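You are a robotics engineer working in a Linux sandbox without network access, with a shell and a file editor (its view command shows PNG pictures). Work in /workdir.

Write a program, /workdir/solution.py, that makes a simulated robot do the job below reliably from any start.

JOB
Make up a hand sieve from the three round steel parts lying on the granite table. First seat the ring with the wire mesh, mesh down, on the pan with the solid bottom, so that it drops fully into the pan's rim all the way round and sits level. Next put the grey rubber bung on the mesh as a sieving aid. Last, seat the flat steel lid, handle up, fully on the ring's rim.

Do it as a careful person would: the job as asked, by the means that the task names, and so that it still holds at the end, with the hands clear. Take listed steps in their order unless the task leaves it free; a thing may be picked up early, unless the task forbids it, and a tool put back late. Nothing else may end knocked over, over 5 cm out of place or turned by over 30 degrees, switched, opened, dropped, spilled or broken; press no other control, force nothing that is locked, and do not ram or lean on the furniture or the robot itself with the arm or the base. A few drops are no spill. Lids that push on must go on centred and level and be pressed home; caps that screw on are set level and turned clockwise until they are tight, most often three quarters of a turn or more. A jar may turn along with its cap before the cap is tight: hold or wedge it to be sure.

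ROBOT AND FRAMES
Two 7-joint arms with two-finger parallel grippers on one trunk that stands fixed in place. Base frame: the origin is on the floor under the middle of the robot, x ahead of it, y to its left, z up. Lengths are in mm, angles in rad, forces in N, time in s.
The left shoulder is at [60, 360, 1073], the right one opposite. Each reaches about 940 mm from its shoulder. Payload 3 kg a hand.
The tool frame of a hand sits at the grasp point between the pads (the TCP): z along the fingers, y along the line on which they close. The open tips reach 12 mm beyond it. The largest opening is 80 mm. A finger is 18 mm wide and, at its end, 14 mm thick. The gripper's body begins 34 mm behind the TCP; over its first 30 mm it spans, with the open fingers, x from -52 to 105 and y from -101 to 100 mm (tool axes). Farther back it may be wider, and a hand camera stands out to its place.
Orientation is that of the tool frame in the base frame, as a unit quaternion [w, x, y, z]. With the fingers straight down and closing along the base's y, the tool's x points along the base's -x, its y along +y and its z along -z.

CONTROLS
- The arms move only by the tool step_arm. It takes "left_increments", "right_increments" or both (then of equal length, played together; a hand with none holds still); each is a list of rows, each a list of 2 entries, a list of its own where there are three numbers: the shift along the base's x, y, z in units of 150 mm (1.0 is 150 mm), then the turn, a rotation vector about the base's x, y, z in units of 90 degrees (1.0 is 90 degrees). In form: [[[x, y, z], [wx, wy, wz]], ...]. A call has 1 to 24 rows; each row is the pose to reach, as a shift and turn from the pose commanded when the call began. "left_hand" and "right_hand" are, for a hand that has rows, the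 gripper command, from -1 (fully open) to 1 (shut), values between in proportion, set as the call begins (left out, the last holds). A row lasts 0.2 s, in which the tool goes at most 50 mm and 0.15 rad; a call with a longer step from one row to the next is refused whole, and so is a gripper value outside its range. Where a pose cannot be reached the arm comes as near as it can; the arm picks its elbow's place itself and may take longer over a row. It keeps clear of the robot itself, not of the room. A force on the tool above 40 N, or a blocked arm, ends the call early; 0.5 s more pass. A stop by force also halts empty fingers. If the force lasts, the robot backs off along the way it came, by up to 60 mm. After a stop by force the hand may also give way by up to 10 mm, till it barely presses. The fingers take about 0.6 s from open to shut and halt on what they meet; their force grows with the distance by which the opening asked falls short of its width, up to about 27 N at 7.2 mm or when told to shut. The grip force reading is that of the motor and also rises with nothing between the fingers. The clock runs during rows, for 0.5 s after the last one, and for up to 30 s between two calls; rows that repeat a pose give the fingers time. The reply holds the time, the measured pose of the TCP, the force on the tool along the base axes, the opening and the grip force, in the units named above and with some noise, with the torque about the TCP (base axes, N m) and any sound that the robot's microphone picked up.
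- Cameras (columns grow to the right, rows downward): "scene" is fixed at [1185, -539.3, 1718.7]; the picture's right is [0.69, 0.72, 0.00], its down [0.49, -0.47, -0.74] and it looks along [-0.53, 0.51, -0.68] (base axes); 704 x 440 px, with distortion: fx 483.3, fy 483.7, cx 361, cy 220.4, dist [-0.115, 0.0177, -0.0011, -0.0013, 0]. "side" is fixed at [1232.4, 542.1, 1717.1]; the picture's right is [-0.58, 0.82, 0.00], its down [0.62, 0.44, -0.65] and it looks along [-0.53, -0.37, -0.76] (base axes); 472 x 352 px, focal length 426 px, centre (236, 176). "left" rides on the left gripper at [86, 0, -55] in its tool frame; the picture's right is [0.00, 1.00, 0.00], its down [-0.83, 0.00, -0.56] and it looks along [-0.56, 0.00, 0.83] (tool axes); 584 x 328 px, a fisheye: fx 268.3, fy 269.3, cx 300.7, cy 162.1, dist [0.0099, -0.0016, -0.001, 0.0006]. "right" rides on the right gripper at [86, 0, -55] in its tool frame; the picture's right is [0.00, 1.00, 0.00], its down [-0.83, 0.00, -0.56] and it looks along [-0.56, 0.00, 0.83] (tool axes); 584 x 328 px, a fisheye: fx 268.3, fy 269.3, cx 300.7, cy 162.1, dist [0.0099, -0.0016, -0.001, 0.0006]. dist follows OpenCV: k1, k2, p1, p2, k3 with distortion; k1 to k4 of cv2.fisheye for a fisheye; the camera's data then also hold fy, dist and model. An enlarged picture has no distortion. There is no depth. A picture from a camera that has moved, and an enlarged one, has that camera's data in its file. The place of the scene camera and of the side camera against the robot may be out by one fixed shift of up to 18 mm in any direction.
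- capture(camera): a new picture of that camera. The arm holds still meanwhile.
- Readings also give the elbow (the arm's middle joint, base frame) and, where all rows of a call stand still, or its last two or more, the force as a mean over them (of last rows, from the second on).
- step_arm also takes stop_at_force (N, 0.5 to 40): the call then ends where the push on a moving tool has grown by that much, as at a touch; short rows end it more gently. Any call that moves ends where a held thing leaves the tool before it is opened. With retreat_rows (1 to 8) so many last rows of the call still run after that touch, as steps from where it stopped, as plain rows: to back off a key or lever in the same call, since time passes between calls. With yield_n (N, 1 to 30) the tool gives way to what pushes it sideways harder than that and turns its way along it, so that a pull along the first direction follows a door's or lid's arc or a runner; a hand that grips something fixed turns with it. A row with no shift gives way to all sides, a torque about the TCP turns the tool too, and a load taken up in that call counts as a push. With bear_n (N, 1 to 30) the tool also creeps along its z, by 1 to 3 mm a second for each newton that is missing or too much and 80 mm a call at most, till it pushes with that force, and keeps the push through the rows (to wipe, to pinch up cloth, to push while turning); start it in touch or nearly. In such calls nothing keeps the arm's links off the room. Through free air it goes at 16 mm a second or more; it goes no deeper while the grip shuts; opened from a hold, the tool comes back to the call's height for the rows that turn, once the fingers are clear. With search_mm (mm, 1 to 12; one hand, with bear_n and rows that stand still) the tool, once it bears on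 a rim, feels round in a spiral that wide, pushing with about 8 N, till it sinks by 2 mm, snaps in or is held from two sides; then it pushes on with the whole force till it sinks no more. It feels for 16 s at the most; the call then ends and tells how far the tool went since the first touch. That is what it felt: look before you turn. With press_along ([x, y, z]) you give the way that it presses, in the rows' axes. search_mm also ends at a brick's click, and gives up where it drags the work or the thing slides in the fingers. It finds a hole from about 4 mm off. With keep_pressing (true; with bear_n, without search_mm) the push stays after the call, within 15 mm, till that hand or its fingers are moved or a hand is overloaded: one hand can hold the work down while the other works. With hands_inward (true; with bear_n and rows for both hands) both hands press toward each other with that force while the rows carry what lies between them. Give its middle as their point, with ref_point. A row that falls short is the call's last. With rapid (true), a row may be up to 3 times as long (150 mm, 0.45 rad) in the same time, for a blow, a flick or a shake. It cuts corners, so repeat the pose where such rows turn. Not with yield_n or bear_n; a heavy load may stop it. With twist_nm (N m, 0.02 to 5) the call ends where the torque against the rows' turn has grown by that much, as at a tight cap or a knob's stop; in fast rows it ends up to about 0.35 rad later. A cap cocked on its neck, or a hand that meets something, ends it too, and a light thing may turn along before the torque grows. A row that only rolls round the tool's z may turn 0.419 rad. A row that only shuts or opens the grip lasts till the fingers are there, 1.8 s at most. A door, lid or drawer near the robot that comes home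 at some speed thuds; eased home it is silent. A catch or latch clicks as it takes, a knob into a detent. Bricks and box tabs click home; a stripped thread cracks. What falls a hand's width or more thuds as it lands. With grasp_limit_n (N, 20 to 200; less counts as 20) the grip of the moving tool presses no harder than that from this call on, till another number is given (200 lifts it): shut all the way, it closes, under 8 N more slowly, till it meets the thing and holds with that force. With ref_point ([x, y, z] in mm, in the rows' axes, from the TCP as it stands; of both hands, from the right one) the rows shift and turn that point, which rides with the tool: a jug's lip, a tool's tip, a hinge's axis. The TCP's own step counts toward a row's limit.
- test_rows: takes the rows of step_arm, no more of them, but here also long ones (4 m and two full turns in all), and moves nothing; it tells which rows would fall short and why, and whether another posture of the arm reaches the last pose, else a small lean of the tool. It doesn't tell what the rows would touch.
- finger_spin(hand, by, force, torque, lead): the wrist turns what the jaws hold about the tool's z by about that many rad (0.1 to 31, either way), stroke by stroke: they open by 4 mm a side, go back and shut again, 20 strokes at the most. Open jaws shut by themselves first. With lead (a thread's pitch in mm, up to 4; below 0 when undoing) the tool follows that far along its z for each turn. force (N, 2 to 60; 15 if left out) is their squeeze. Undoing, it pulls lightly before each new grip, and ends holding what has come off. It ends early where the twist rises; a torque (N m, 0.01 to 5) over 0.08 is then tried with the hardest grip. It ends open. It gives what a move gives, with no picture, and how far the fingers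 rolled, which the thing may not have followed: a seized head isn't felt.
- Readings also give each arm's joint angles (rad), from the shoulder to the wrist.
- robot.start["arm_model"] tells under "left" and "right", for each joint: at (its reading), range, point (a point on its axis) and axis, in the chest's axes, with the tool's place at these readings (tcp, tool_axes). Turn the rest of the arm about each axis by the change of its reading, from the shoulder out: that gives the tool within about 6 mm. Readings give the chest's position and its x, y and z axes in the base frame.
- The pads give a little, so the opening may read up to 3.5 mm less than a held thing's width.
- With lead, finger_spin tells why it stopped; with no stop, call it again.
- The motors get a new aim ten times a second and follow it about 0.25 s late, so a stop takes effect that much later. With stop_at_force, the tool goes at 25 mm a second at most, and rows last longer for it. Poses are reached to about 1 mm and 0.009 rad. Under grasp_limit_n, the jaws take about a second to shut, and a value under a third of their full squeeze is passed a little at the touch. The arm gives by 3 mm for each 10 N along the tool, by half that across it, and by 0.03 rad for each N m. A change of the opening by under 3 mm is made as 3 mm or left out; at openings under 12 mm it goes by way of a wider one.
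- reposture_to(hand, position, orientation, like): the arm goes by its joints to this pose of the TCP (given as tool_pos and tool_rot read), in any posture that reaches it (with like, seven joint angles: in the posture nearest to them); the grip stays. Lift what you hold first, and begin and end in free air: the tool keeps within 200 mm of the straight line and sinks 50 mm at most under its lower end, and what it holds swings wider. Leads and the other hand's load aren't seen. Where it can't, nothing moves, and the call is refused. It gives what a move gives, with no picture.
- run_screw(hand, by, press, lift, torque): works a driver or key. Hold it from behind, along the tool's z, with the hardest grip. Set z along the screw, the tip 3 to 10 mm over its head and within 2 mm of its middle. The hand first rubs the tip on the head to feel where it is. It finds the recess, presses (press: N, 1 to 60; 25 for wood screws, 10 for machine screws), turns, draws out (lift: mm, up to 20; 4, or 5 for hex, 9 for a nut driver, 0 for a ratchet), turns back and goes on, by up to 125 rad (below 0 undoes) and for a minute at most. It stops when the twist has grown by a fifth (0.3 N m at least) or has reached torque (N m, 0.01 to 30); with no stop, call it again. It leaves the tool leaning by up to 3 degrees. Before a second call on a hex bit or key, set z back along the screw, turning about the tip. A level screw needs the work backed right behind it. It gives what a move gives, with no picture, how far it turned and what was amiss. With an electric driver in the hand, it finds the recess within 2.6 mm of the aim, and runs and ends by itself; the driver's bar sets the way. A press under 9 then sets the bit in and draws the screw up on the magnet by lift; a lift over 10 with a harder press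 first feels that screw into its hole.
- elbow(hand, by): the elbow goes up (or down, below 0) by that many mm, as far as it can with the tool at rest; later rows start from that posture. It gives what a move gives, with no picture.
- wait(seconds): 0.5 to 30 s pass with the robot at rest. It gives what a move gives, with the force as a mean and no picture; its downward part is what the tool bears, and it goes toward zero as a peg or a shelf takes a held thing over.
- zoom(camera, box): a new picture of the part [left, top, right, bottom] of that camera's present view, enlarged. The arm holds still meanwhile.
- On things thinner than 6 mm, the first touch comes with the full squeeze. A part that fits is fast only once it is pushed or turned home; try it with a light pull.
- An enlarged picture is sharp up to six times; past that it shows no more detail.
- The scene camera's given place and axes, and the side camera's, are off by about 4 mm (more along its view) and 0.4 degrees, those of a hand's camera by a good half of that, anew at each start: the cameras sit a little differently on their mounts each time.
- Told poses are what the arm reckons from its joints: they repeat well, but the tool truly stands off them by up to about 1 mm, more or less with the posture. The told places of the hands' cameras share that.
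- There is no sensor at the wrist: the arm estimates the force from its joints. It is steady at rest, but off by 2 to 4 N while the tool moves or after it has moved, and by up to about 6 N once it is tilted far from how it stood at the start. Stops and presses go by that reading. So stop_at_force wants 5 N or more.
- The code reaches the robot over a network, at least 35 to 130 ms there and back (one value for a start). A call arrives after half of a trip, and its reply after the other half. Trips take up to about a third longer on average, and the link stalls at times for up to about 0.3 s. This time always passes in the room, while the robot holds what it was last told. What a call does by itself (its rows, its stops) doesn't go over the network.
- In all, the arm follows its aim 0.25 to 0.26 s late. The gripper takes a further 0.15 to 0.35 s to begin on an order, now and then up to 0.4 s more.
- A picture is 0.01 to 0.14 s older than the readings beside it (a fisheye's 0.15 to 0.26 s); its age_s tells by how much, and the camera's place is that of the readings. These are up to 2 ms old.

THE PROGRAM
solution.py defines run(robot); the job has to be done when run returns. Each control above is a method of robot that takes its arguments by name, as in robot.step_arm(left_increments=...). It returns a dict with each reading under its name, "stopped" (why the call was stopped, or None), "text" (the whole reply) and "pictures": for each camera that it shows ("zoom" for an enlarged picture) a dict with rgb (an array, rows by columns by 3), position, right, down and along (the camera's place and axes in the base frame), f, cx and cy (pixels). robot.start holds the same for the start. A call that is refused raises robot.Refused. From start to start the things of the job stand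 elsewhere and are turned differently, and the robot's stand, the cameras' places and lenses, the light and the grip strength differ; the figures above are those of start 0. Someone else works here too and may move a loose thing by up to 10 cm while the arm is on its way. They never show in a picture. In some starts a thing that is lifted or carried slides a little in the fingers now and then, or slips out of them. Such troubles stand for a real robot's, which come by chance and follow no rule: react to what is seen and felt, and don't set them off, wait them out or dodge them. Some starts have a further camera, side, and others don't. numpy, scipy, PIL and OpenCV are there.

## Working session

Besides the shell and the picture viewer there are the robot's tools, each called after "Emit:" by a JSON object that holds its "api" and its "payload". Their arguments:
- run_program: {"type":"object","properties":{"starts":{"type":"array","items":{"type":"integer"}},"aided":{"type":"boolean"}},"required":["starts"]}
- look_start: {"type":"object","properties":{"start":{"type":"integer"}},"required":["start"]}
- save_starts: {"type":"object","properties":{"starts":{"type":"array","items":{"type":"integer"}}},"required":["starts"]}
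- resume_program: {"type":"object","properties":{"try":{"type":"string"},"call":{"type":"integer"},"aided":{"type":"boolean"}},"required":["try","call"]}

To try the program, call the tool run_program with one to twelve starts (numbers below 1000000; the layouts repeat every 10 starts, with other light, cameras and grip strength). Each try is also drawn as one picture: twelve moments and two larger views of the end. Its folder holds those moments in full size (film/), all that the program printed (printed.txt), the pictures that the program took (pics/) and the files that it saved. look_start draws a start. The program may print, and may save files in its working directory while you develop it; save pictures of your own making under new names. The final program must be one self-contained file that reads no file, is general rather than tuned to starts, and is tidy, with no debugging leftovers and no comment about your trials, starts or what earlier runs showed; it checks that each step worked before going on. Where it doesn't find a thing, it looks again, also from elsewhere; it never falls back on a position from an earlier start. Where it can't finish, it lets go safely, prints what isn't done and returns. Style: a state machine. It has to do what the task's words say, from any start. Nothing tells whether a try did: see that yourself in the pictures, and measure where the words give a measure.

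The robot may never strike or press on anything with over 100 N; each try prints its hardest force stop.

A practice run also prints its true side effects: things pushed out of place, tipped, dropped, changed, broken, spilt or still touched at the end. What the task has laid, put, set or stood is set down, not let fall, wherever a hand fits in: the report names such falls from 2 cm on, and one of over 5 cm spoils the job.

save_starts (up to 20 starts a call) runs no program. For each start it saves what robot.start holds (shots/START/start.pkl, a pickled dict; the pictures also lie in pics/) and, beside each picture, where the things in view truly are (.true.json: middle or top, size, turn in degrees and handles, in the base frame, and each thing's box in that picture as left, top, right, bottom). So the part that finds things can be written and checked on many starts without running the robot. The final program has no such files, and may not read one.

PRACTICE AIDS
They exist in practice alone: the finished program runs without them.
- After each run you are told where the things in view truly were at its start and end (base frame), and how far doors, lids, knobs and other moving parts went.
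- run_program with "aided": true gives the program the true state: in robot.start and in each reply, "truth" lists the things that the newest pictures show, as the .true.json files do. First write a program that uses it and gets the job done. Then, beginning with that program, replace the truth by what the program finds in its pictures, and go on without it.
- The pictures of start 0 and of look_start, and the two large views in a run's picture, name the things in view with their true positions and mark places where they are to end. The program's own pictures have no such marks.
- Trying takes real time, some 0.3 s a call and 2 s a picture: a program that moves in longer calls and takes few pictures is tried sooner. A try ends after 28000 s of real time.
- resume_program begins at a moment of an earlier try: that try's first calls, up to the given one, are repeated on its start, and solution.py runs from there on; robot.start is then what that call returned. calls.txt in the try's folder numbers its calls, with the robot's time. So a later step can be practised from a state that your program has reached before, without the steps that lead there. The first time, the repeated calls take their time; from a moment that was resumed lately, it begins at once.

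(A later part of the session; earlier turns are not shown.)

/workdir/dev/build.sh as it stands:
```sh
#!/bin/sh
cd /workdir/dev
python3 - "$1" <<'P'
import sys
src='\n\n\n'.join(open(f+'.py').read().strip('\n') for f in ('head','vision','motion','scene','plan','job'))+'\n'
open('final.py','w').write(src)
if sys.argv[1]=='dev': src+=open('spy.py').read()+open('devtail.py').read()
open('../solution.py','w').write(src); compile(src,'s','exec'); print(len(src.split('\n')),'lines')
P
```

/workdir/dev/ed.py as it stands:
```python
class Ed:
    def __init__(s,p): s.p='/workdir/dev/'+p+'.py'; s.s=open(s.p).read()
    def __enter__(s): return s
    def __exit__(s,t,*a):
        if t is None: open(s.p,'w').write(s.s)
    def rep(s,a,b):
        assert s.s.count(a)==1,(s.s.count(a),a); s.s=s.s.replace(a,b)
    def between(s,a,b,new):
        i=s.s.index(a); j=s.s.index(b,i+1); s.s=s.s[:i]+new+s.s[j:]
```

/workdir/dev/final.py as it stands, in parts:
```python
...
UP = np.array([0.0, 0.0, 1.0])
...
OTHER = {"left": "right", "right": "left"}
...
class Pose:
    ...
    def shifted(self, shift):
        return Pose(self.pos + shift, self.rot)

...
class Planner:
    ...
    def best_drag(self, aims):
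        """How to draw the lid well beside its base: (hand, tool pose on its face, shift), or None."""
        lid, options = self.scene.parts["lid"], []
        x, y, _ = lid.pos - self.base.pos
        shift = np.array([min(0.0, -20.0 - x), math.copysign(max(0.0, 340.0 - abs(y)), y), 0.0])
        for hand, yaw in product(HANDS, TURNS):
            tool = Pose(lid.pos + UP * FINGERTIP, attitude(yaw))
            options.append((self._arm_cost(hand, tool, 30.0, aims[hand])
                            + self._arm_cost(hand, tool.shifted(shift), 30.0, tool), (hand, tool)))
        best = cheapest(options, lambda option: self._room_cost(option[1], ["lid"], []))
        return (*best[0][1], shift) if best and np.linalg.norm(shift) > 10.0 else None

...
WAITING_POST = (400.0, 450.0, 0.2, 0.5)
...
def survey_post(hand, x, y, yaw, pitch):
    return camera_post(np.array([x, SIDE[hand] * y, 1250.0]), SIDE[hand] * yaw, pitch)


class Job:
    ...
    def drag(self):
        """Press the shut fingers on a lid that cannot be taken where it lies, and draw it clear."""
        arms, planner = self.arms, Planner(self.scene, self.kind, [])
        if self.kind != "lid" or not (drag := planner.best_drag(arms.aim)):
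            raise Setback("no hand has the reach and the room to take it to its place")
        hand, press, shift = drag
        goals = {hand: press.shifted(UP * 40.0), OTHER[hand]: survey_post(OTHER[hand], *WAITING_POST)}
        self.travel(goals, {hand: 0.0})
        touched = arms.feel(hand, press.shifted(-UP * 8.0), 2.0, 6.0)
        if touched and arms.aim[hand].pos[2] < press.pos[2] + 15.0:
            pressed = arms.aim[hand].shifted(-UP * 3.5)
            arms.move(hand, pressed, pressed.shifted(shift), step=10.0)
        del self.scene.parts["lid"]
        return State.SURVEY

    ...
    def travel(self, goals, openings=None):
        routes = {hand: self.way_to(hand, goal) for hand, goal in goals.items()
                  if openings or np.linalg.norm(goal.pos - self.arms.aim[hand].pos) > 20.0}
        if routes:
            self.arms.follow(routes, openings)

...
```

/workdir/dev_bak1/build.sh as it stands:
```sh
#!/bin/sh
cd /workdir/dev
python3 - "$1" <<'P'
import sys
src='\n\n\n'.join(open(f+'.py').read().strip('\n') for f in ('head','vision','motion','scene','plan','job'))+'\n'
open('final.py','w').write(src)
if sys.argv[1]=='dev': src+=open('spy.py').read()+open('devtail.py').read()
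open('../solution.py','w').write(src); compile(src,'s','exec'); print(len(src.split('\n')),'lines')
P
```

```bash
cd /workdir/dev; python3 - <<'P'
from ed import Ed
with Ed('plan') as e:
    e.rep('"""How to draw the lid well beside its base: (hand, tool pose on its face, shift), or None."""',
          '"""How to draw the lid well beside its base: (hand, pose on its face, shift), or None."""')
with Ed('job') as e:
    e.rep('''        goals = {hand: press.shifted(UP * 40.0), OTHER[hand]: survey_post(OTHER[hand], *WAITING_POST)}
        self.travel(goals, {hand: 0.0})
''','''        aside = survey_post(OTHER[hand], *WAITING_POST)
        self.travel({hand: press.shifted(UP * 40.0), OTHER[hand]: aside}, {hand: 0.0})
''')
P
sh build.sh final; cd ..; cmp solution.py dev/final.py && echo same; awk 'length>100' solution.py | wc -l; sed -n 1474,1560p solution.py; python3 -m pyflakes solution.py 2>&1 | head; python3 - <<'P'
import ast,re,collections
src=open('/workdir/solution.py').read()
t=ast.parse(src)
names=collections.Counter(re.findall(r'[A-Za-z_]\w*',src))
for n in ast.walk(t):
    if isinstance(n,(ast.FunctionDef,ast.ClassDef)) and names[n.name]<2: print('unused',n.name)
    if isinstance(n,ast.Name) and isinstance(n.ctx,ast.Store) and names[n.id]<2: print('unused var',n.id)
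    if isinstance(n,ast.Attribute) and isinstance(n.ctx,ast.Store) and names[n.attr]<2: print('unused attr',n.attr)
P
grep -nE "open\(|truth|pickle|imread|start [0-9]|trial" solution.py
```

```text
1521 lines
same
0
            raise Setback("it does not show where it should be")
        return fit.pose

    def measure(self, expected):
        """The part's pose as seen from the watch post. Also follows the base, or loses it."""
        view = self.watch()
        part = self.locate(view, expected)
        foot = fit_round(view, "foot", self.foot_seen, 2, [(self.kind, part)])
        if foot.support < MIN_FOOT_SUPPORT:
            self.base_seen = None
        elif self.base_seen and flat_distance(foot.pose.pos, self.foot_seen.pos) > 0.6:
            self.base_seen = self.base_seen.shifted(foot.pose.pos - self.foot_seen.pos)
            self.foot_seen = foot.pose
        return part

    def sits(self, part, allowed_gap):
        offset, gap = seat_error(self.kind, part, self.base_seen)
        return offset < 5.0 and gap < allowed_gap

    def seat_pose(self, rise):
        """The tool's pose that holds the part level and centred, this far above its seat."""
        part, base = self.held(), self.base_seen
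        rot = tipping(base.axis) @ tipping(part.axis).T @ part.rot
        return Pose(base.to_base(UP * (seat_rise(self.kind) + rise)), rot) @ self.load.inverse()

    def carry_back(self):
        """Bring a part that is still held back over the place that it was taken from."""
        arms, hand, pick = self.arms, self.plan.hand, self.plan.pick
        if self.holds_firmly() and arms.aim[hand].pos[2] > pick.pos[2] + 5.0:
            height = max(self.plan.drop.pos[2], pick.pos[2]) + CARRY_RISE[self.kind]
            self.carry(pick.at_height(height))

    def set_down(self):
        """Lower whatever is still between the fingers until it bears."""
        arms, hand = self.arms, self.plan.hand
        if arms.opening(hand) > 1.0:
            arms.feel(hand, arms.aim[hand].at_height(self.plan.pick.pos[2] - 5.0), 4.0, 7.0)

    def let_go(self):
        hand = self.plan.hand
        self.arms.set_fingers(hand, OPENING[self.kind])
        self.load = None
        self.arms.move(hand, self.arms.aim[hand].shifted(UP * 60.0), step=15.0)


def run(robot):
    Job(robot).run()
python3.13: No module named pyflakes
unused __matmul__
```

Emit:
{"api": "run_program", "payload": {"starts": [100,101,102,103,104,105,106,107,108,109,110,111], "aided": false}}

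```text
start 100: the program ran to its end; ended at 142 s after 81 calls; force stops 0; side effects: none; picture: runs/023_start100/film.png
truly, at the start (base frame, mm): test sieve middle [724.0, 441.0, 900.0], turned 1.0 degrees; pan sieve rim top [777.0, 91.0, 922.0], turned 143.0 degrees; rubber bung middle [673.0, -115.0, 883.0], turned -97.0 degrees; sieve lid middle [728.0, -375.0, 886.0], turned -168.0 degrees; 850 micron sieve rim top [724.0, 441.0, 922.0], turned -83.0 degrees; screw cap middle [938.0, -120.0, 965.0], turned -97.0 degrees; measuring cylinder middle [935.0, -240.0, 970.0], turned -86.0 degrees; receiver pan middle [777.0, 91.0, 900.0], turned 163.0 degrees; sample jar middle [938.0, -120.0, 920.0], turned -97.0 degrees
truly, at the end (base frame, mm): test sieve middle [778.0, 91.0, 952.0], turned -11.0 degrees; pan sieve rim top [777.0, 91.0, 922.0], turned 143.0 degrees; rubber bung middle [758.0, 80.0, 947.0], turned -97.0 degrees; sieve lid middle [778.0, 91.0, 990.0], turned -89.0 degrees; 850 micron sieve rim top [778.0, 91.0, 974.0], turned -95.0 degrees; screw cap middle [938.0, -120.0, 965.0], turned -97.0 degrees; centrifuge tube middle [945.0, 239.0, 934.0], turned -92.0 degrees; centrifuge tube middle [945.0, 281.0, 934.0], turned -98.0 degrees; centrifuge tube middle [945.0, 197.0, 934.0], turned -87.0 degrees; centrifuge tube middle [945.0, 323.0, 934.0], turned -93.0 degrees; receiver pan middle [777.0, 91.0, 900.0], turned 163.0 degrees; sample jar middle [938.0, -120.0, 920.0], turned -97.0 degrees; measuring cylinder middle [935.0, -240.0, 970.0], turned -86.0 degrees; tube rack middle [945.0, 260.0, 900.0], turned -90.0 degrees; lab spoon middle [920.0, 44.0, 872.0], turned -92.0 degrees
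truly, parts that move: blue pedestal top drawer slides from 0 (shut) to 400 (open) mm: 0 at the start, 0 to 0 on the way, 0 at the end; centrifuge start button slides from 0 (shut) to 2 (open) mm: -0 at the start, -0 to -0 on the way, -0 at the end; centrifuge timer knob turns from 0 (shut) to 120 (open) degrees: 0 at the start, 0 to 0 on the way, 0 at the end; blue pedestal second drawer slides from 0 (shut) to 400 (open) mm: 0 at the start, 0 to 0 on the way, 0 at the end; centrifuge speed knob turns from 0 (shut) to 210 (open) degrees: 0 at the start, 0 to 0 on the way, 0 at the end; sieve shaker power switch turns from -7 (shut) to 7 (open) degrees: -7 at the start, -7 to -7 on the way, -7 at the end; sieve shaker timer knob turns from 0 (shut) to 240 (open) degrees: 0 at the start, 0 to 0 on the way, 0 at the end
Setback with the ring (grasp): the fingers stand 0.0 mm apart and have no firm hold of it
The hand sieve is made up.

start 101: the program ran to its end; ended at 140 s after 81 calls; force stops 0; side effects: none; picture: runs/023_start101/film.png
truly, at the start (base frame, mm): test sieve middle [750.0, 388.0, 900.0], turned 52.0 degrees; pan sieve rim top [754.0, 18.0, 922.0], turned 84.0 degrees; rubber bung middle [784.0, -171.0, 883.0], turned -138.0 degrees; sieve lid middle [770.0, -320.0, 886.0], turned 180.0 degrees; 850 micron sieve rim top [750.0, 388.0, 922.0], turned -32.0 degrees
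truly, at the end (base frame, mm): test sieve middle [755.0, 17.0, 952.0], turned 40.0 degrees; pan sieve rim top [754.0, 18.0, 922.0], turned 84.0 degrees; rubber bung middle [733.0, 4.0, 947.0], turned -123.0 degrees; sieve lid middle [755.0, 17.0, 990.0], turned -45.0 degrees; 850 micron sieve rim top [755.0, 17.0, 974.0], turned -44.0 degrees; screw cap middle [938.0, -120.0, 965.0], turned -97.0 degrees; receiver pan middle [754.0, 18.0, 900.0], turned 104.0 degrees; centrifuge tube middle [945.0, 197.0, 934.0], turned -87.0 degrees; measuring cylinder middle [935.0, -240.0, 970.0], turned -86.0 degrees; centrifuge tube middle [945.0, 239.0, 934.0], turned -92.0 degrees; centrifuge tube middle [945.0, 281.0, 934.0], turned -98.0 degrees; sample jar middle [938.0, -120.0, 920.0], turned -97.0 degrees; centrifuge tube middle [945.0, 323.0, 934.0], turned -93.0 degrees; tube rack middle [945.0, 260.0, 900.0], turned -90.0 degrees
truly, parts that move: blue pedestal top drawer slides from 0 (shut) to 400 (open) mm: 0 at the start, 0 to 0 on the way, 0 at the end; centrifuge timer knob turns from 0 (shut) to 120 (open) degrees: 0 at the start, 0 to 0 on the way, 0 at the end; centrifuge speed knob turns from 0 (shut) to 210 (open) degrees: 0 at the start, 0 to 0 on the way, 0 at the end; centrifuge start button slides from 0 (shut) to 2 (open) mm: -0 at the start, -0 to -0 on the way, -0 at the end; blue pedestal second drawer slides from 0 (shut) to 400 (open) mm: 0 at the start, 0 to 0 on the way, 0 at the end; sieve shaker power switch turns from -7 (shut) to 7 (open) degrees: -7 at the start, -7 to -7 on the way, -7 at the end; sieve shaker amplitude knob turns from 0 (shut) to 180 (open) degrees: 0 at the start, 0 to 0 on the way, 0 at the end; sieve shaker timer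 knob turns from 0 (shut) to 240 (open) degrees: 0 at the start, 0 to 0 on the way, 0 at the end
Setback with the ring (grasp): the fingers stand 0.0 mm apart and have no firm hold of it
The hand sieve is made up.

start 102: the program ran to its end; ended at 118 s after 69 calls; force stops 0; side effects: none; picture: runs/023_start102/film.png
truly, at the start (base frame, mm): test sieve middle [693.0, 327.0, 900.0], turned -70.0 degrees; pan sieve rim top [693.0, 8.0, 922.0], turned 164.0 degrees; rubber bung middle [701.0, -255.0, 883.0], turned -178.0 degrees; sieve lid middle [715.0, -404.0, 886.0], turned -95.0 degrees; 850 micron sieve rim top [693.0, 327.0, 922.0], turned -154.0 degrees; screw cap middle [888.0, -170.0, 965.0], turned -97.0 degrees; receiver pan middle [693.0, 8.0, 900.0], turned -176.0 degrees; sample jar middle [888.0, -170.0, 920.0], turned -97.0 degrees; measuring cylinder middle [885.0, -290.0, 970.0], turned -86.0 degrees; lab spoon middle [870.0, -5.0, 872.0], turned -92.0 degrees; measuring cylinder middle [970.0, -245.0, 970.0], turned -95.0 degrees; centrifuge tube middle [895.0, 273.0, 934.0], turned -93.0 degrees; centrifuge tube middle [895.0, 231.0, 934.0], turned -98.0 degrees
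truly, at the end (base frame, mm): test sieve middle [694.0, 8.0, 952.0], turned -107.0 degrees; pan sieve rim top [693.0, 8.0, 922.0], turned 164.0 degrees; rubber bung middle [695.0, 9.0, 947.0], turned -133.0 degrees; sieve lid middle [694.0, 8.0, 990.0], turned -30.0 degrees; 850 micron sieve rim top [694.0, 8.0, 974.0], turned 169.0 degrees; screw cap middle [888.0, -170.0, 965.0], turned -97.0 degrees; receiver pan middle [693.0, 8.0, 900.0], turned -176.0 degrees; centrifuge tube middle [895.0, 189.0, 934.0], turned -92.0 degrees; centrifuge tube middle [895.0, 147.0, 934.0], turned -87.0 degrees; centrifuge tube middle [895.0, 231.0, 934.0], turned -98.0 degrees; centrifuge tube middle [895.0, 273.0, 934.0], turned -93.0 degrees; measuring cylinder middle [885.0, -290.0, 970.0], turned -86.0 degrees; sample jar middle [888.0, -170.0, 920.0], turned -97.0 degrees; tube rack middle [895.0, 210.0, 900.0], turned -90.0 degrees
truly, parts that move: blue pedestal top drawer slides from 0 (shut) to 400 (open) mm: 0 at the start, 0 to 0 on the way, 0 at the end; centrifuge timer knob turns from 0 (shut) to 120 (open) degrees: 0 at the start, 0 to 0 on the way, 0 at the end; centrifuge speed knob turns from 0 (shut) to 210 (open) degrees: 0 at the start, 0 to 0 on the way, 0 at the end; centrifuge start button slides from 0 (shut) to 2 (open) mm: -0 at the start, -0 to -0 on the way, -0 at the end; blue pedestal second drawer slides from 0 (shut) to 400 (open) mm: 0 at the start, 0 to 0 on the way, 0 at the end; sieve shaker power switch turns from -7 (shut) to 7 (open) degrees: -7 at the start, -7 to -7 on the way, -7 at the end; sieve shaker amplitude knob turns from 0 (shut) to 180 (open) degrees: 0 at the start, 0 to 0 on the way, 0 at the end; tapped density tester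 on button slides from 0 (shut) to 2 (open) mm: -0 at the start, -0 to -0 on the way, -0 at the end
The hand sieve is made up.

start 103: the program ran to its end; ended at 124 s after 73 calls; force stops 0; side effects: none; picture: runs/023_start103/film.png
truly, at the start (base frame, mm): test sieve middle [744.0, 403.0, 900.0], turned 25.0 degrees; pan sieve rim top [767.0, 52.0, 922.0], turned -19.0 degrees; rubber bung middle [720.0, -173.0, 883.0], turned -26.0 degrees; sieve lid middle [722.0, -416.0, 886.0], turned 92.0 degrees; 850 micron sieve rim top [744.0, 403.0, 922.0], turned -59.0 degrees; screw cap middle [938.0, -120.0, 965.0], turned -97.0 degrees; measuring cylinder middle [935.0, -240.0, 970.0], turned -86.0 degrees; centrifuge tube middle [945.0, 323.0, 934.0], turned -93.0 degrees; centrifuge tube middle [945.0, 281.0, 934.0], turned -98.0 degrees; receiver pan middle [767.0, 52.0, 900.0], turned 1.0 degrees; centrifuge tube middle [945.0, 239.0, 934.0], turned -92.0 degrees; sample jar middle [938.0, -120.0, 920.0], turned -97.0 degrees; centrifuge tube middle [945.0, 197.0, 934.0], turned -87.0 degrees; tube rack middle [945.0, 260.0, 900.0], turned -90.0 degrees
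truly, at the end (base frame, mm): test sieve middle [767.0, 51.0, 952.0], turned -15.0 degrees; pan sieve rim top [767.0, 52.0, 922.0], turned -19.0 degrees; rubber bung middle [729.0, 28.0, 947.0], turned -26.0 degrees; sieve lid middle [768.0, 51.0, 990.0], turned -1.0 degrees; 850 micron sieve rim top [767.0, 51.0, 974.0], turned -99.0 degrees; screw cap middle [938.0, -120.0, 965.0], turned -97.0 degrees; receiver pan middle [767.0, 52.0, 900.0], turned 1.0 degrees; centrifuge tube middle [945.0, 239.0, 934.0], turned -92.0 degrees; centrifuge tube middle [945.0, 197.0, 934.0], turned -87.0 degrees; centrifuge tube middle [945.0, 281.0, 934.0], turned -98.0 degrees; measuring cylinder middle [935.0, -240.0, 970.0], turned -86.0 degrees; centrifuge tube middle [945.0, 323.0, 934.0], turned -93.0 degrees; sample jar middle [938.0, -120.0, 920.0], turned -97.0 degrees; tube rack middle [945.0, 260.0, 900.0], turned -90.0 degrees
truly, parts that move: blue pedestal top drawer slides from 0 (shut) to 400 (open) mm: 0 at the start, 0 to 0 on the way, 0 at the end; centrifuge timer knob turns from 0 (shut) to 120 (open) degrees: 0 at the start, 0 to 0 on the way, 0 at the end; centrifuge start button slides from 0 (shut) to 2 (open) mm: -0 at the start, -0 to -0 on the way, -0 at the end; blue pedestal second drawer slides from 0 (shut) to 400 (open) mm: 0 at the start, 0 to 0 on the way, 0 at the end; centrifuge speed knob turns from 0 (shut) to 210 (open) degrees: 0 at the start, 0 to 0 on the way, 0 at the end; sieve shaker power switch turns from -7 (shut) to 7 (open) degrees: -7 at the start, -7 to -7 on the way, -7 at the end; sieve shaker amplitude knob turns from 0 (shut) to 180 (open) degrees: 0 at the start, 0 to 0 on the way, 0 at the end; sieve shaker timer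 knob turns from 0 (shut) to 240 (open) degrees: 0 at the start, 0 to 0 on the way, 0 at the end
The hand sieve is made up.

start 104: the program ran to its end; ended at 115 s after 69 calls; force stops 0; side effects: none; picture: runs/023_start104/film.png
truly, at the start (base frame, mm): test sieve middle [698.0, 330.0, 900.0], turned -32.0 degrees; pan sieve rim top [695.0, -45.0, 922.0], turned -5.0 degrees; rubber bung middle [633.0, -217.0, 883.0], turned 49.0 degrees; sieve lid middle [720.0, -370.0, 886.0], turned -180.0 degrees; 850 micron sieve rim top [698.0, 330.0, 922.0], turned -116.0 degrees; receiver pan middle [695.0, -45.0, 900.0], turned 15.0 degrees; screw cap middle [888.0, -170.0, 965.0], turned -97.0 degrees; measuring cylinder middle [885.0, -290.0, 970.0], turned -86.0 degrees; sample jar middle [888.0, -170.0, 920.0], turned -97.0 degrees
truly, at the end (base frame, mm): test sieve middle [695.0, -45.0, 952.0], turned -66.0 degrees; pan sieve rim top [695.0, -45.0, 922.0], turned -5.0 degrees; rubber bung middle [695.0, -45.0, 947.0], turned 95.0 degrees; sieve lid middle [696.0, -45.0, 990.0], turned -29.0 degrees; 850 micron sieve rim top [695.0, -45.0, 974.0], turned -150.0 degrees; screw cap middle [888.0, -170.0, 965.0], turned -97.0 degrees; receiver pan middle [695.0, -45.0, 900.0], turned 15.0 degrees; centrifuge tube middle [895.0, 147.0, 934.0], turned -87.0 degrees; measuring cylinder middle [885.0, -290.0, 970.0], turned -86.0 degrees; centrifuge tube middle [895.0, 189.0, 934.0], turned -92.0 degrees; centrifuge tube middle [895.0, 231.0, 934.0], turned -98.0 degrees; sample jar middle [888.0, -170.0, 920.0], turned -97.0 degrees; centrifuge tube middle [895.0, 273.0, 934.0], turned -93.0 degrees; tube rack middle [895.0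, 210.0, 900.0], turned -90.0 degrees
truly, parts that move: blue pedestal top drawer slides from 0 (shut) to 400 (open) mm: 0 at the start, 0 to 0 on the way, 0 at the end; centrifuge timer knob turns from 0 (shut) to 120 (open) degrees: 0 at the start, 0 to 0 on the way, 0 at the end; centrifuge speed knob turns from 0 (shut) to 210 (open) degrees: 0 at the start, 0 to 0 on the way, 0 at the end; centrifuge start button slides from 0 (shut) to 2 (open) mm: -0 at the start, -0 to -0 on the way, -0 at the end; blue pedestal second drawer slides from 0 (shut) to 400 (open) mm: 0 at the start, 0 to 0 on the way, 0 at the end; sieve shaker power switch turns from -7 (shut) to 7 (open) degrees: -7 at the start, -7 to -7 on the way, -7 at the end; sieve shaker timer knob turns from 0 (shut) to 240 (open) degrees: 0 at the start, 0 to 0 on the way, 0 at the end; sieve shaker amplitude knob turns from 0 (shut) to 180 (open) degrees: 0 at the start, 0 to 0 on the way, 0 at the end
The hand sieve is made up.

start 105: the program ran to its end; ended at 138 s after 81 calls; force stops 0; side effects: none; picture: runs/023_start105/film.png
truly, at the start (base frame, mm): test sieve middle [648.0, 383.0, 900.0], turned -29.0 degrees; pan sieve rim top [664.0, 86.0, 922.0], turned -97.0 degrees; rubber bung middle [726.0, -114.0, 883.0], turned -47.0 degrees; sieve lid middle [647.0, -343.0, 886.0], turned -1.0 degrees; 850 micron sieve rim top [648.0, 383.0, 922.0], turned -113.0 degrees; screw cap middle [838.0, -120.0, 965.0], turned -97.0 degrees; centrifuge tube middle [845.0, 323.0, 934.0], turned -93.0 degrees; centrifuge tube middle [845.0, 281.0, 934.0], turned -98.0 degrees; receiver pan middle [664.0, 86.0, 900.0], turned -77.0 degrees; centrifuge tube middle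 [845.0, 239.0, 934.0], turned -92.0 degrees; measuring cylinder middle [835.0, -240.0, 970.0], turned -86.0 degrees; sample jar middle [838.0, -120.0, 920.0], turned -97.0 degrees; centrifuge tube middle [845.0, 197.0, 934.0], turned -87.0 degrees; tube rack middle [845.0, 260.0, 900.0], turned -90.0 degrees; lab spoon middle [820.0, 44.0, 872.0], turned -92.0 degrees; centrifuge speed knob middle [962.0, 360.0, 973.0], turned to 0.0 degrees (shut 0.0, open 210.0)
truly, at the end (base frame, mm): test sieve middle [665.0, 86.0, 952.0], turned -67.0 degrees; pan sieve rim top [664.0, 86.0, 922.0], turned -97.0 degrees; rubber bung middle [663.0, 89.0, 947.0], turned -62.0 degrees; sieve lid middle [665.0, 85.0, 990.0], turned 45.0 degrees; 850 micron sieve rim top [665.0, 86.0, 974.0], turned -151.0 degrees; screw cap middle [838.0, -120.0, 965.0], turned -97.0 degrees; receiver pan middle [664.0, 86.0, 900.0], turned -77.0 degrees; centrifuge tube middle [845.0, 239.0, 934.0], turned -92.0 degrees; centrifuge tube middle [845.0, 281.0, 934.0], turned -98.0 degrees; centrifuge tube middle [845.0, 197.0, 934.0], turned -87.0 degrees; centrifuge tube middle [845.0, 323.0, 934.0], turned -93.0 degrees; sample jar middle [838.0, -120.0, 920.0], turned -97.0 degrees; measuring cylinder middle [835.0, -240.0, 970.0], turned -86.0 degrees; tube rack middle [845.0, 260.0, 900.0], turned -90.0 degrees; lab spoon middle [820.0, 44.0, 872.0], turned -92.0 degrees
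truly, parts that move: centrifuge speed knob turns from 0 (shut) to 210 (open) degrees: 0 at the start, 0 to 0 on the way, 0 at the end; blue pedestal top drawer slides from 0 (shut) to 400 (open) mm: 0 at the start, 0 to 0 on the way, 0 at the end; centrifuge timer knob turns from 0 (shut) to 120 (open) degrees: 0 at the start, 0 to 0 on the way, 0 at the end; centrifuge start button slides from 0 (shut) to 2 (open) mm: -0 at the start, -0 to -0 on the way, -0 at the end; blue pedestal second drawer slides from 0 (shut) to 400 (open) mm: 0 at the start, 0 to 0 on the way, 0 at the end; sieve shaker power switch turns from -7 (shut) to 7 (open) degrees: -7 at the start, -7 to -7 on the way, -7 at the end; sieve shaker amplitude knob turns from 0 (shut) to 180 (open) degrees: 0 at the start, 0 to 0 on the way, 0 at the end; sieve shaker timer knob turns from 0 (shut) to 240 (open) degrees: 0 at the start, 0 to 0 on the way, 0 at the end
Setback with the lid (grasp): the fingers stand 0.0 mm apart and have no firm hold of it
The hand sieve is made up.

start 106: the program ran to its end; ended at 179 s after 103 calls; force stops 0; side effects: none; picture: runs/023_start106/film.png
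truly, at the start (base frame, mm): test sieve middle [740.0, 274.0, 900.0], turned 90.0 degrees; pan sieve rim top [758.0, 41.0, 922.0], turned 160.0 degrees; rubber bung middle [847.0, -120.0, 883.0], turned -18.0 degrees; sieve lid middle [739.0, -317.0, 886.0], turned -24.0 degrees; 850 micron sieve rim top [740.0, 274.0, 922.0], turned 6.0 degrees; screw cap middle [938.0, -120.0, 965.0], turned -97.0 degrees; receiver pan middle [758.0, 41.0, 900.0], turned -180.0 degrees; measuring cylinder middle [935.0, -240.0, 970.0], turned -86.0 degrees; sample jar middle [938.0, -120.0, 920.0], turned -97.0 degrees
truly, at the end (base frame, mm): test sieve middle [758.0, 40.0, 952.0], turned 88.0 degrees; pan sieve rim top [758.0, 41.0, 922.0], turned 160.0 degrees; rubber bung middle [737.0, 28.0, 947.0], turned 56.0 degrees; sieve lid middle [758.0, 40.0, 990.0], turned 0.0 degrees; 850 micron sieve rim top [758.0, 40.0, 974.0], turned 4.0 degrees; screw cap middle [938.0, -120.0, 965.0], turned -97.0 degrees; receiver pan middle [758.0, 41.0, 900.0], turned -180.0 degrees; centrifuge tube middle [945.0, 197.0, 934.0], turned -87.0 degrees; centrifuge tube middle [945.0, 239.0, 934.0], turned -92.0 degrees; centrifuge tube middle [945.0, 281.0, 934.0], turned -98.0 degrees; measuring cylinder middle [935.0, -240.0, 970.0], turned -86.0 degrees; centrifuge tube middle [945.0, 323.0, 934.0], turned -93.0 degrees; sample jar middle [938.0, -120.0, 920.0], turned -97.0 degrees; tube rack middle [945.0, 260.0, 900.0], turned -90.0 degrees
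truly, parts that move: blue pedestal top drawer slides from 0 (shut) to 400 (open) mm: 0 at the start, 0 to 0 on the way, 0 at the end; centrifuge speed knob turns from 0 (shut) to 210 (open) degrees: 0 at the start, 0 to 0 on the way, 0 at the end; centrifuge timer knob turns from 0 (shut) to 120 (open) degrees: 0 at the start, 0 to 0 on the way, 0 at the end; blue pedestal second drawer slides from 0 (shut) to 400 (open) mm: 0 at the start, 0 to 0 on the way, 0 at the end; centrifuge start button slides from 0 (shut) to 2 (open) mm: -0 at the start, -0 to -0 on the way, -0 at the end; centrifuge power switch turns from -7 (shut) to 7 (open) degrees: -7 at the start, -7 to -7 on the way, -7 at the end; sieve shaker power switch turns from -7 (shut) to 7 (open) degrees: -7 at the start, -7 to -7 on the way, -7 at the end; sieve shaker amplitude knob turns from 0 (shut) to 180 (open) degrees: 0 at the start, 0 to 0 on the way, 0 at the end
Setback with the ring (grasp): the fingers stand 0.0 mm apart and have no firm hold of it
Setback with the ring (sight): stopped in row 5 (left hand): the held thing left the tool; the commanded pose is now the measured one
The hand sieve is made up.

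start 107: the program ran to its end; ended at 143 s after 82 calls; force stops 0; side effects: none; picture: runs/023_start107/film.png
truly, at the start (base frame, mm): test sieve middle [675.0, 390.0, 900.0], turned -79.0 degrees; pan sieve rim top [720.0, 70.0, 922.0], turned 160.0 degrees; rubber bung middle [649.0, -66.0, 883.0], turned -119.0 degrees; sieve lid middle [694.0, -255.0, 886.0], turned 175.0 degrees; 850 micron sieve rim top [675.0, 390.0, 922.0], turned -163.0 degrees; screw cap middle [888.0, -70.0, 965.0], turned -97.0 degrees; measuring cylinder middle [885.0, -190.0, 970.0], turned -86.0 degrees; receiver pan middle [720.0, 70.0, 900.0], turned 180.0 degrees; sample jar middle [888.0, -70.0, 920.0], turned -97.0 degrees; measuring cylinder middle [970.0, -145.0, 970.0], turned -95.0 degrees
truly, at the end (base frame, mm): test sieve middle [720.0, 69.0, 952.0], turned -117.0 degrees; pan sieve rim top [720.0, 70.0, 922.0], turned 160.0 degrees; rubber bung middle [700.0, 52.0, 947.0], turned -87.0 degrees; sieve lid middle [721.0, 69.0, 990.0], turned -45.0 degrees; 850 micron sieve rim top [720.0, 69.0, 974.0], turned 159.0 degrees; screw cap middle [888.0, -70.0, 965.0], turned -97.0 degrees; centrifuge tube middle [895.0, 247.0, 934.0], turned -87.0 degrees; receiver pan middle [720.0, 70.0, 900.0], turned 180.0 degrees; centrifuge tube middle [895.0, 289.0, 934.0], turned -92.0 degrees; measuring cylinder middle [885.0, -190.0, 970.0], turned -86.0 degrees; centrifuge tube middle [895.0, 331.0, 934.0], turned -98.0 degrees; sample jar middle [888.0, -70.0, 920.0], turned -97.0 degrees; centrifuge tube middle [895.0, 373.0, 934.0], turned -93.0 degrees; tube rack middle [895.0, 310.0, 900.0], turned -90.0 degrees; measuring cylinder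 middle [970.0, -145.0, 970.0], turned -95.0 degrees; lab spoon middle [870.0, 94.0, 872.0], turned -92.0 degrees
truly, parts that move: blue pedestal top drawer slides from 0 (shut) to 400 (open) mm: 0 at the start, 0 to 0 on the way, 0 at the end; centrifuge timer knob turns from 0 (shut) to 120 (open) degrees: 0 at the start, 0 to 0 on the way, 0 at the end; blue pedestal second drawer slides from 0 (shut) to 400 (open) mm: 0 at the start, 0 to 0 on the way, 0 at the end; centrifuge speed knob turns from 0 (shut) to 210 (open) degrees: 0 at the start, 0 to 0 on the way, 0 at the end; sieve shaker power switch turns from -7 (shut) to 7 (open) degrees: -7 at the start, -7 to -7 on the way, -7 at the end; sieve shaker amplitude knob turns from 0 (shut) to 180 (open) degrees: 0 at the start, 0 to 0 on the way, 0 at the end; sieve shaker timer knob turns from 0 (shut) to 240 (open) degrees: 0 at the start, 0 to 0 on the way, 0 at the end
Setback with the lid (sight): stopped in row 9 (right hand): the held thing left the tool; the commanded pose is now the measured one
The hand sieve is made up.

start 108: the program ran to its end; ended at 145 s after 81 calls; force stops 0; side effects: none; picture: runs/023_start108/film.png
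truly, at the start (base frame, mm): test sieve middle [701.0, 257.0, 900.0], turned 97.0 degrees; pan sieve rim top [720.0, 20.0, 922.0], turned 160.0 degrees; rubber bung middle [694.0, -165.0, 883.0], turned -79.0 degrees; sieve lid middle [720.0, -320.0, 886.0], turned -180.0 degrees; 850 micron sieve rim top [701.0, 257.0, 922.0], turned 13.0 degrees; receiver pan middle [720.0, 20.0, 900.0], turned -180.0 degrees
truly, at the end (base frame, mm): test sieve middle [720.0, 19.0, 952.0], turned 62.0 degrees; pan sieve rim top [720.0, 20.0, 922.0], turned 160.0 degrees; rubber bung middle [719.0, 20.0, 947.0], turned -65.0 degrees; sieve lid middle [720.0, 19.0, 990.0], turned -30.0 degrees; 850 micron sieve rim top [720.0, 19.0, 974.0], turned -22.0 degrees; screw cap middle [888.0, -120.0, 965.0], turned -97.0 degrees; centrifuge tube middle [895.0, 197.0, 934.0], turned -87.0 degrees; receiver pan middle [720.0, 20.0, 900.0], turned 180.0 degrees; centrifuge tube middle [895.0, 239.0, 934.0], turned -92.0 degrees; measuring cylinder middle [885.0, -240.0, 970.0], turned -86.0 degrees; centrifuge tube middle [895.0, 281.0, 934.0], turned -98.0 degrees; sample jar middle [888.0, -120.0, 920.0], turned -97.0 degrees; centrifuge tube middle [895.0, 323.0, 934.0], turned -93.0 degrees; tube rack middle [895.0, 260.0, 900.0], turned -90.0 degrees; measuring cylinder middle [970.0, -195.0, 970.0], turned -95.0 degrees
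truly, parts that move: blue pedestal top drawer slides from 0 (shut) to 400 (open) mm: 0 at the start, 0 to 0 on the way, 0 at the end; centrifuge speed knob turns from 0 (shut) to 210 (open) degrees: 0 at the start, 0 to 0 on the way, 0 at the end; centrifuge timer knob turns from 0 (shut) to 120 (open) degrees: 0 at the start, 0 to 0 on the way, 0 at the end; blue pedestal second drawer slides from 0 (shut) to 400 (open) mm: 0 at the start, 0 to 0 on the way, 0 at the end; centrifuge start button slides from 0 (shut) to 2 (open) mm: -0 at the start, -0 to -0 on the way, -0 at the end; sieve shaker power switch turns from -7 (shut) to 7 (open) degrees: -7 at the start, -7 to -7 on the way, -7 at the end; sieve shaker amplitude knob turns from 0 (shut) to 180 (open) degrees: 0 at the start, 0 to 0 on the way, 0 at the end; sieve shaker timer knob turns from 0 (shut) to 240 (open) degrees: 0 at the start, 0 to 0 on the way, 0 at the end
Setback with the ring (grasp): the fingers stand 0.0 mm apart and have no firm hold of it
The hand sieve is made up.

start 109: the program ran to its end; ended at 118 s after 71 calls; force stops 0; side effects: none; picture: runs/023_start109/film.png
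truly, at the start (base frame, mm): test sieve middle [755.0, 230.0, 900.0], turned 94.0 degrees; pan sieve rim top [743.0, -9.0, 922.0], turned -27.0 degrees; rubber bung middle [730.0, -292.0, 883.0], turned -147.0 degrees; sieve lid middle [724.0, -442.0, 886.0], turned -178.0 degrees; 850 micron sieve rim top [755.0, 230.0, 922.0], turned 10.0 degrees; receiver pan middle [743.0, -9.0, 900.0], turned -7.0 degrees; centrifuge tube middle [945.0, 197.0, 934.0], turned -87.0 degrees; centrifuge tube middle [945.0, 239.0, 934.0], turned -92.0 degrees; centrifuge tube middle [945.0, 281.0, 934.0], turned -98.0 degrees; centrifuge tube middle [945.0, 323.0, 934.0], turned -93.0 degrees; tube rack middle [945.0, 260.0, 900.0], turned -90.0 degrees
truly, at the end (base frame, mm): test sieve middle [744.0, -10.0, 952.0], turned 52.0 degrees; pan sieve rim top [743.0, -9.0, 922.0], turned -27.0 degrees; rubber bung middle [743.0, -8.0, 947.0], turned -131.0 degrees; sieve lid middle [744.0, -11.0, 990.0], turned -45.0 degrees; 850 micron sieve rim top [744.0, -10.0, 974.0], turned -32.0 degrees; screw cap middle [938.0, -120.0, 965.0], turned -97.0 degrees; receiver pan middle [743.0, -9.0, 900.0], turned -7.0 degrees; measuring cylinder middle [935.0, -240.0, 970.0], turned -86.0 degrees; centrifuge tube middle [945.0, 197.0, 934.0], turned -87.0 degrees; centrifuge tube middle [945.0, 239.0, 934.0], turned -92.0 degrees; centrifuge tube middle [945.0, 281.0, 934.0], turned -98.0 degrees; sample jar middle [938.0, -120.0, 920.0], turned -97.0 degrees; centrifuge tube middle [945.0, 323.0, 934.0], turned -93.0 degrees; tube rack middle [945.0, 260.0, 900.0], turned -90.0 degrees
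truly, parts that move: blue pedestal top drawer slides from 0 (shut) to 400 (open) mm: 0 at the start, 0 to 0 on the way, 0 at the end; centrifuge speed knob turns from 0 (shut) to 210 (open) degrees: 0 at the start, 0 to 0 on the way, 0 at the end; centrifuge timer knob turns from 0 (shut) to 120 (open) degrees: 0 at the start, 0 to 0 on the way, 0 at the end; blue pedestal second drawer slides from 0 (shut) to 400 (open) mm: 0 at the start, 0 to 0 on the way, 0 at the end; sieve shaker timer knob turns from 0 (shut) to 240 (open) degrees: 0 at the start, 0 to 0 on the way, 0 at the end; tapped density tester on button slides from 0 (shut) to 2 (open) mm: -0 at the start, -0 to -0 on the way, -0 at the end; sieve shaker amplitude knob turns from 0 (shut) to 180 (open) degrees: 0 at the start, 0 to 0 on the way, 0 at the end
The hand sieve is made up.

start 110: the program ran to its end; ended at 138 s after 81 calls; force stops 0; side effects: none; picture: runs/023_start110/film.png
truly, at the start (base frame, mm): test sieve middle [724.0, 441.0, 900.0], turned 1.0 degrees; pan sieve rim top [777.0, 91.0, 922.0], turned 143.0 degrees; rubber bung middle [673.0, -115.0, 883.0], turned -97.0 degrees; sieve lid middle [728.0, -375.0, 886.0], turned -168.0 degrees; 850 micron sieve rim top [724.0, 441.0, 922.0], turned -83.0 degrees; receiver pan middle [777.0, 91.0, 900.0], turned 163.0 degrees; screw cap middle [938.0, -120.0, 965.0], turned -97.0 degrees; sample jar middle [938.0, -120.0, 920.0], turned -97.0 degrees; measuring cylinder middle [935.0, -240.0, 970.0], turned -86.0 degrees; lab spoon middle [920.0, 44.0, 872.0], turned -92.0 degrees
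truly, at the end (base frame, mm): test sieve middle [777.0, 91.0, 952.0], turned -11.0 degrees; pan sieve rim top [777.0, 91.0, 922.0], turned 143.0 degrees; rubber bung middle [759.0, 82.0, 947.0], turned -97.0 degrees; sieve lid middle [777.0, 91.0, 990.0], turned -89.0 degrees; 850 micron sieve rim top [777.0, 91.0, 974.0], turned -95.0 degrees; screw cap middle [938.0, -120.0, 965.0], turned -97.0 degrees; centrifuge tube middle [945.0, 281.0, 934.0], turned -98.0 degrees; centrifuge tube middle [945.0, 239.0, 934.0], turned -92.0 degrees; centrifuge tube middle [945.0, 323.0, 934.0], turned -93.0 degrees; centrifuge tube middle [945.0, 197.0, 934.0], turned -87.0 degrees; receiver pan middle [777.0, 91.0, 900.0], turned 163.0 degrees; sample jar middle [938.0, -120.0, 920.0], turned -97.0 degrees; tube rack middle [945.0, 260.0, 900.0], turned -90.0 degrees; measuring cylinder middle [935.0, -240.0, 970.0], turned -86.0 degrees; lab spoon middle [920.0, 44.0, 872.0], turned -92.0 degrees
truly, parts that move: blue pedestal top drawer slides from 0 (shut) to 400 (open) mm: 0 at the start, 0 to 0 on the way, 0 at the end; centrifuge start button slides from 0 (shut) to 2 (open) mm: -0 at the start, -0 to -0 on the way, -0 at the end; centrifuge timer knob turns from 0 (shut) to 120 (open) degrees: 0 at the start, 0 to 0 on the way, 0 at the end; blue pedestal second drawer slides from 0 (shut) to 400 (open) mm: 0 at the start, 0 to 0 on the way, 0 at the end; centrifuge speed knob turns from 0 (shut) to 210 (open) degrees: 0 at the start, 0 to 0 on the way, 0 at the end; sieve shaker power switch turns from -7 (shut) to 7 (open) degrees: -7 at the start, -7 to -7 on the way, -7 at the end; sieve shaker timer knob turns from 0 (shut) to 240 (open) degrees: 0 at the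 start, 0 to 0 on the way, 0 at the end
Setback with the ring (grasp): the fingers stand 0.0 mm apart and have no firm hold of it
The hand sieve is made up.

start 111: the program ran to its end; ended at 138 s after 81 calls; force stops 0; side effects: none; picture: runs/023_start111/film.png
truly, at the start (base frame, mm): test sieve middle [750.0, 388.0, 900.0], turned 52.0 degrees; pan sieve rim top [754.0, 18.0, 922.0], turned 84.0 degrees; rubber bung middle [784.0, -171.0, 883.0], turned -138.0 degrees; sieve lid middle [770.0, -320.0, 886.0], turned -180.0 degrees; 850 micron sieve rim top [750.0, 388.0, 922.0], turned -32.0 degrees
truly, at the end (base frame, mm): test sieve middle [754.0, 18.0, 952.0], turned 33.0 degrees; pan sieve rim top [754.0, 18.0, 922.0], turned 84.0 degrees; rubber bung middle [732.0, 3.0, 947.0], turned -123.0 degrees; sieve lid middle [754.0, 17.0, 990.0], turned -45.0 degrees; 850 micron sieve rim top [754.0, 18.0, 974.0], turned -51.0 degrees; screw cap middle [938.0, -120.0, 965.0], turned -97.0 degrees; receiver pan middle [754.0, 18.0, 900.0], turned 104.0 degrees; centrifuge tube middle [945.0, 197.0, 934.0], turned -87.0 degrees; measuring cylinder middle [935.0, -240.0, 970.0], turned -86.0 degrees; centrifuge tube middle [945.0, 239.0, 934.0], turned -92.0 degrees; centrifuge tube middle [945.0, 281.0, 934.0], turned -98.0 degrees; sample jar middle [938.0, -120.0, 920.0], turned -97.0 degrees; centrifuge tube middle [945.0, 323.0, 934.0], turned -93.0 degrees; tube rack middle [945.0, 260.0, 900.0], turned -90.0 degrees
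truly, parts that move: blue pedestal top drawer slides from 0 (shut) to 400 (open) mm: 0 at the start, 0 to 0 on the way, 0 at the end; centrifuge timer knob turns from 0 (shut) to 120 (open) degrees: 0 at the start, 0 to 0 on the way, 0 at the end; centrifuge speed knob turns from 0 (shut) to 210 (open) degrees: 0 at the start, 0 to 0 on the way, 0 at the end; centrifuge start button slides from 0 (shut) to 2 (open) mm: -0 at the start, -0 to -0 on the way, -0 at the end; blue pedestal second drawer slides from 0 (shut) to 400 (open) mm: 0 at the start, 0 to 0 on the way, 0 at the end; sieve shaker power switch turns from -7 (shut) to 7 (open) degrees: -7 at the start, -7 to -7 on the way, -7 at the end; sieve shaker amplitude knob turns from 0 (shut) to 180 (open) degrees: 0 at the start, 0 to 0 on the way, 0 at the end; sieve shaker timer knob turns from 0 (shut) to 240 (open) degrees: 0 at the start, 0 to 0 on the way, 0 at the end
Setback with the ring (grasp): the fingers stand 0.0 mm apart and have no firm hold of it
The hand sieve is made up.
```

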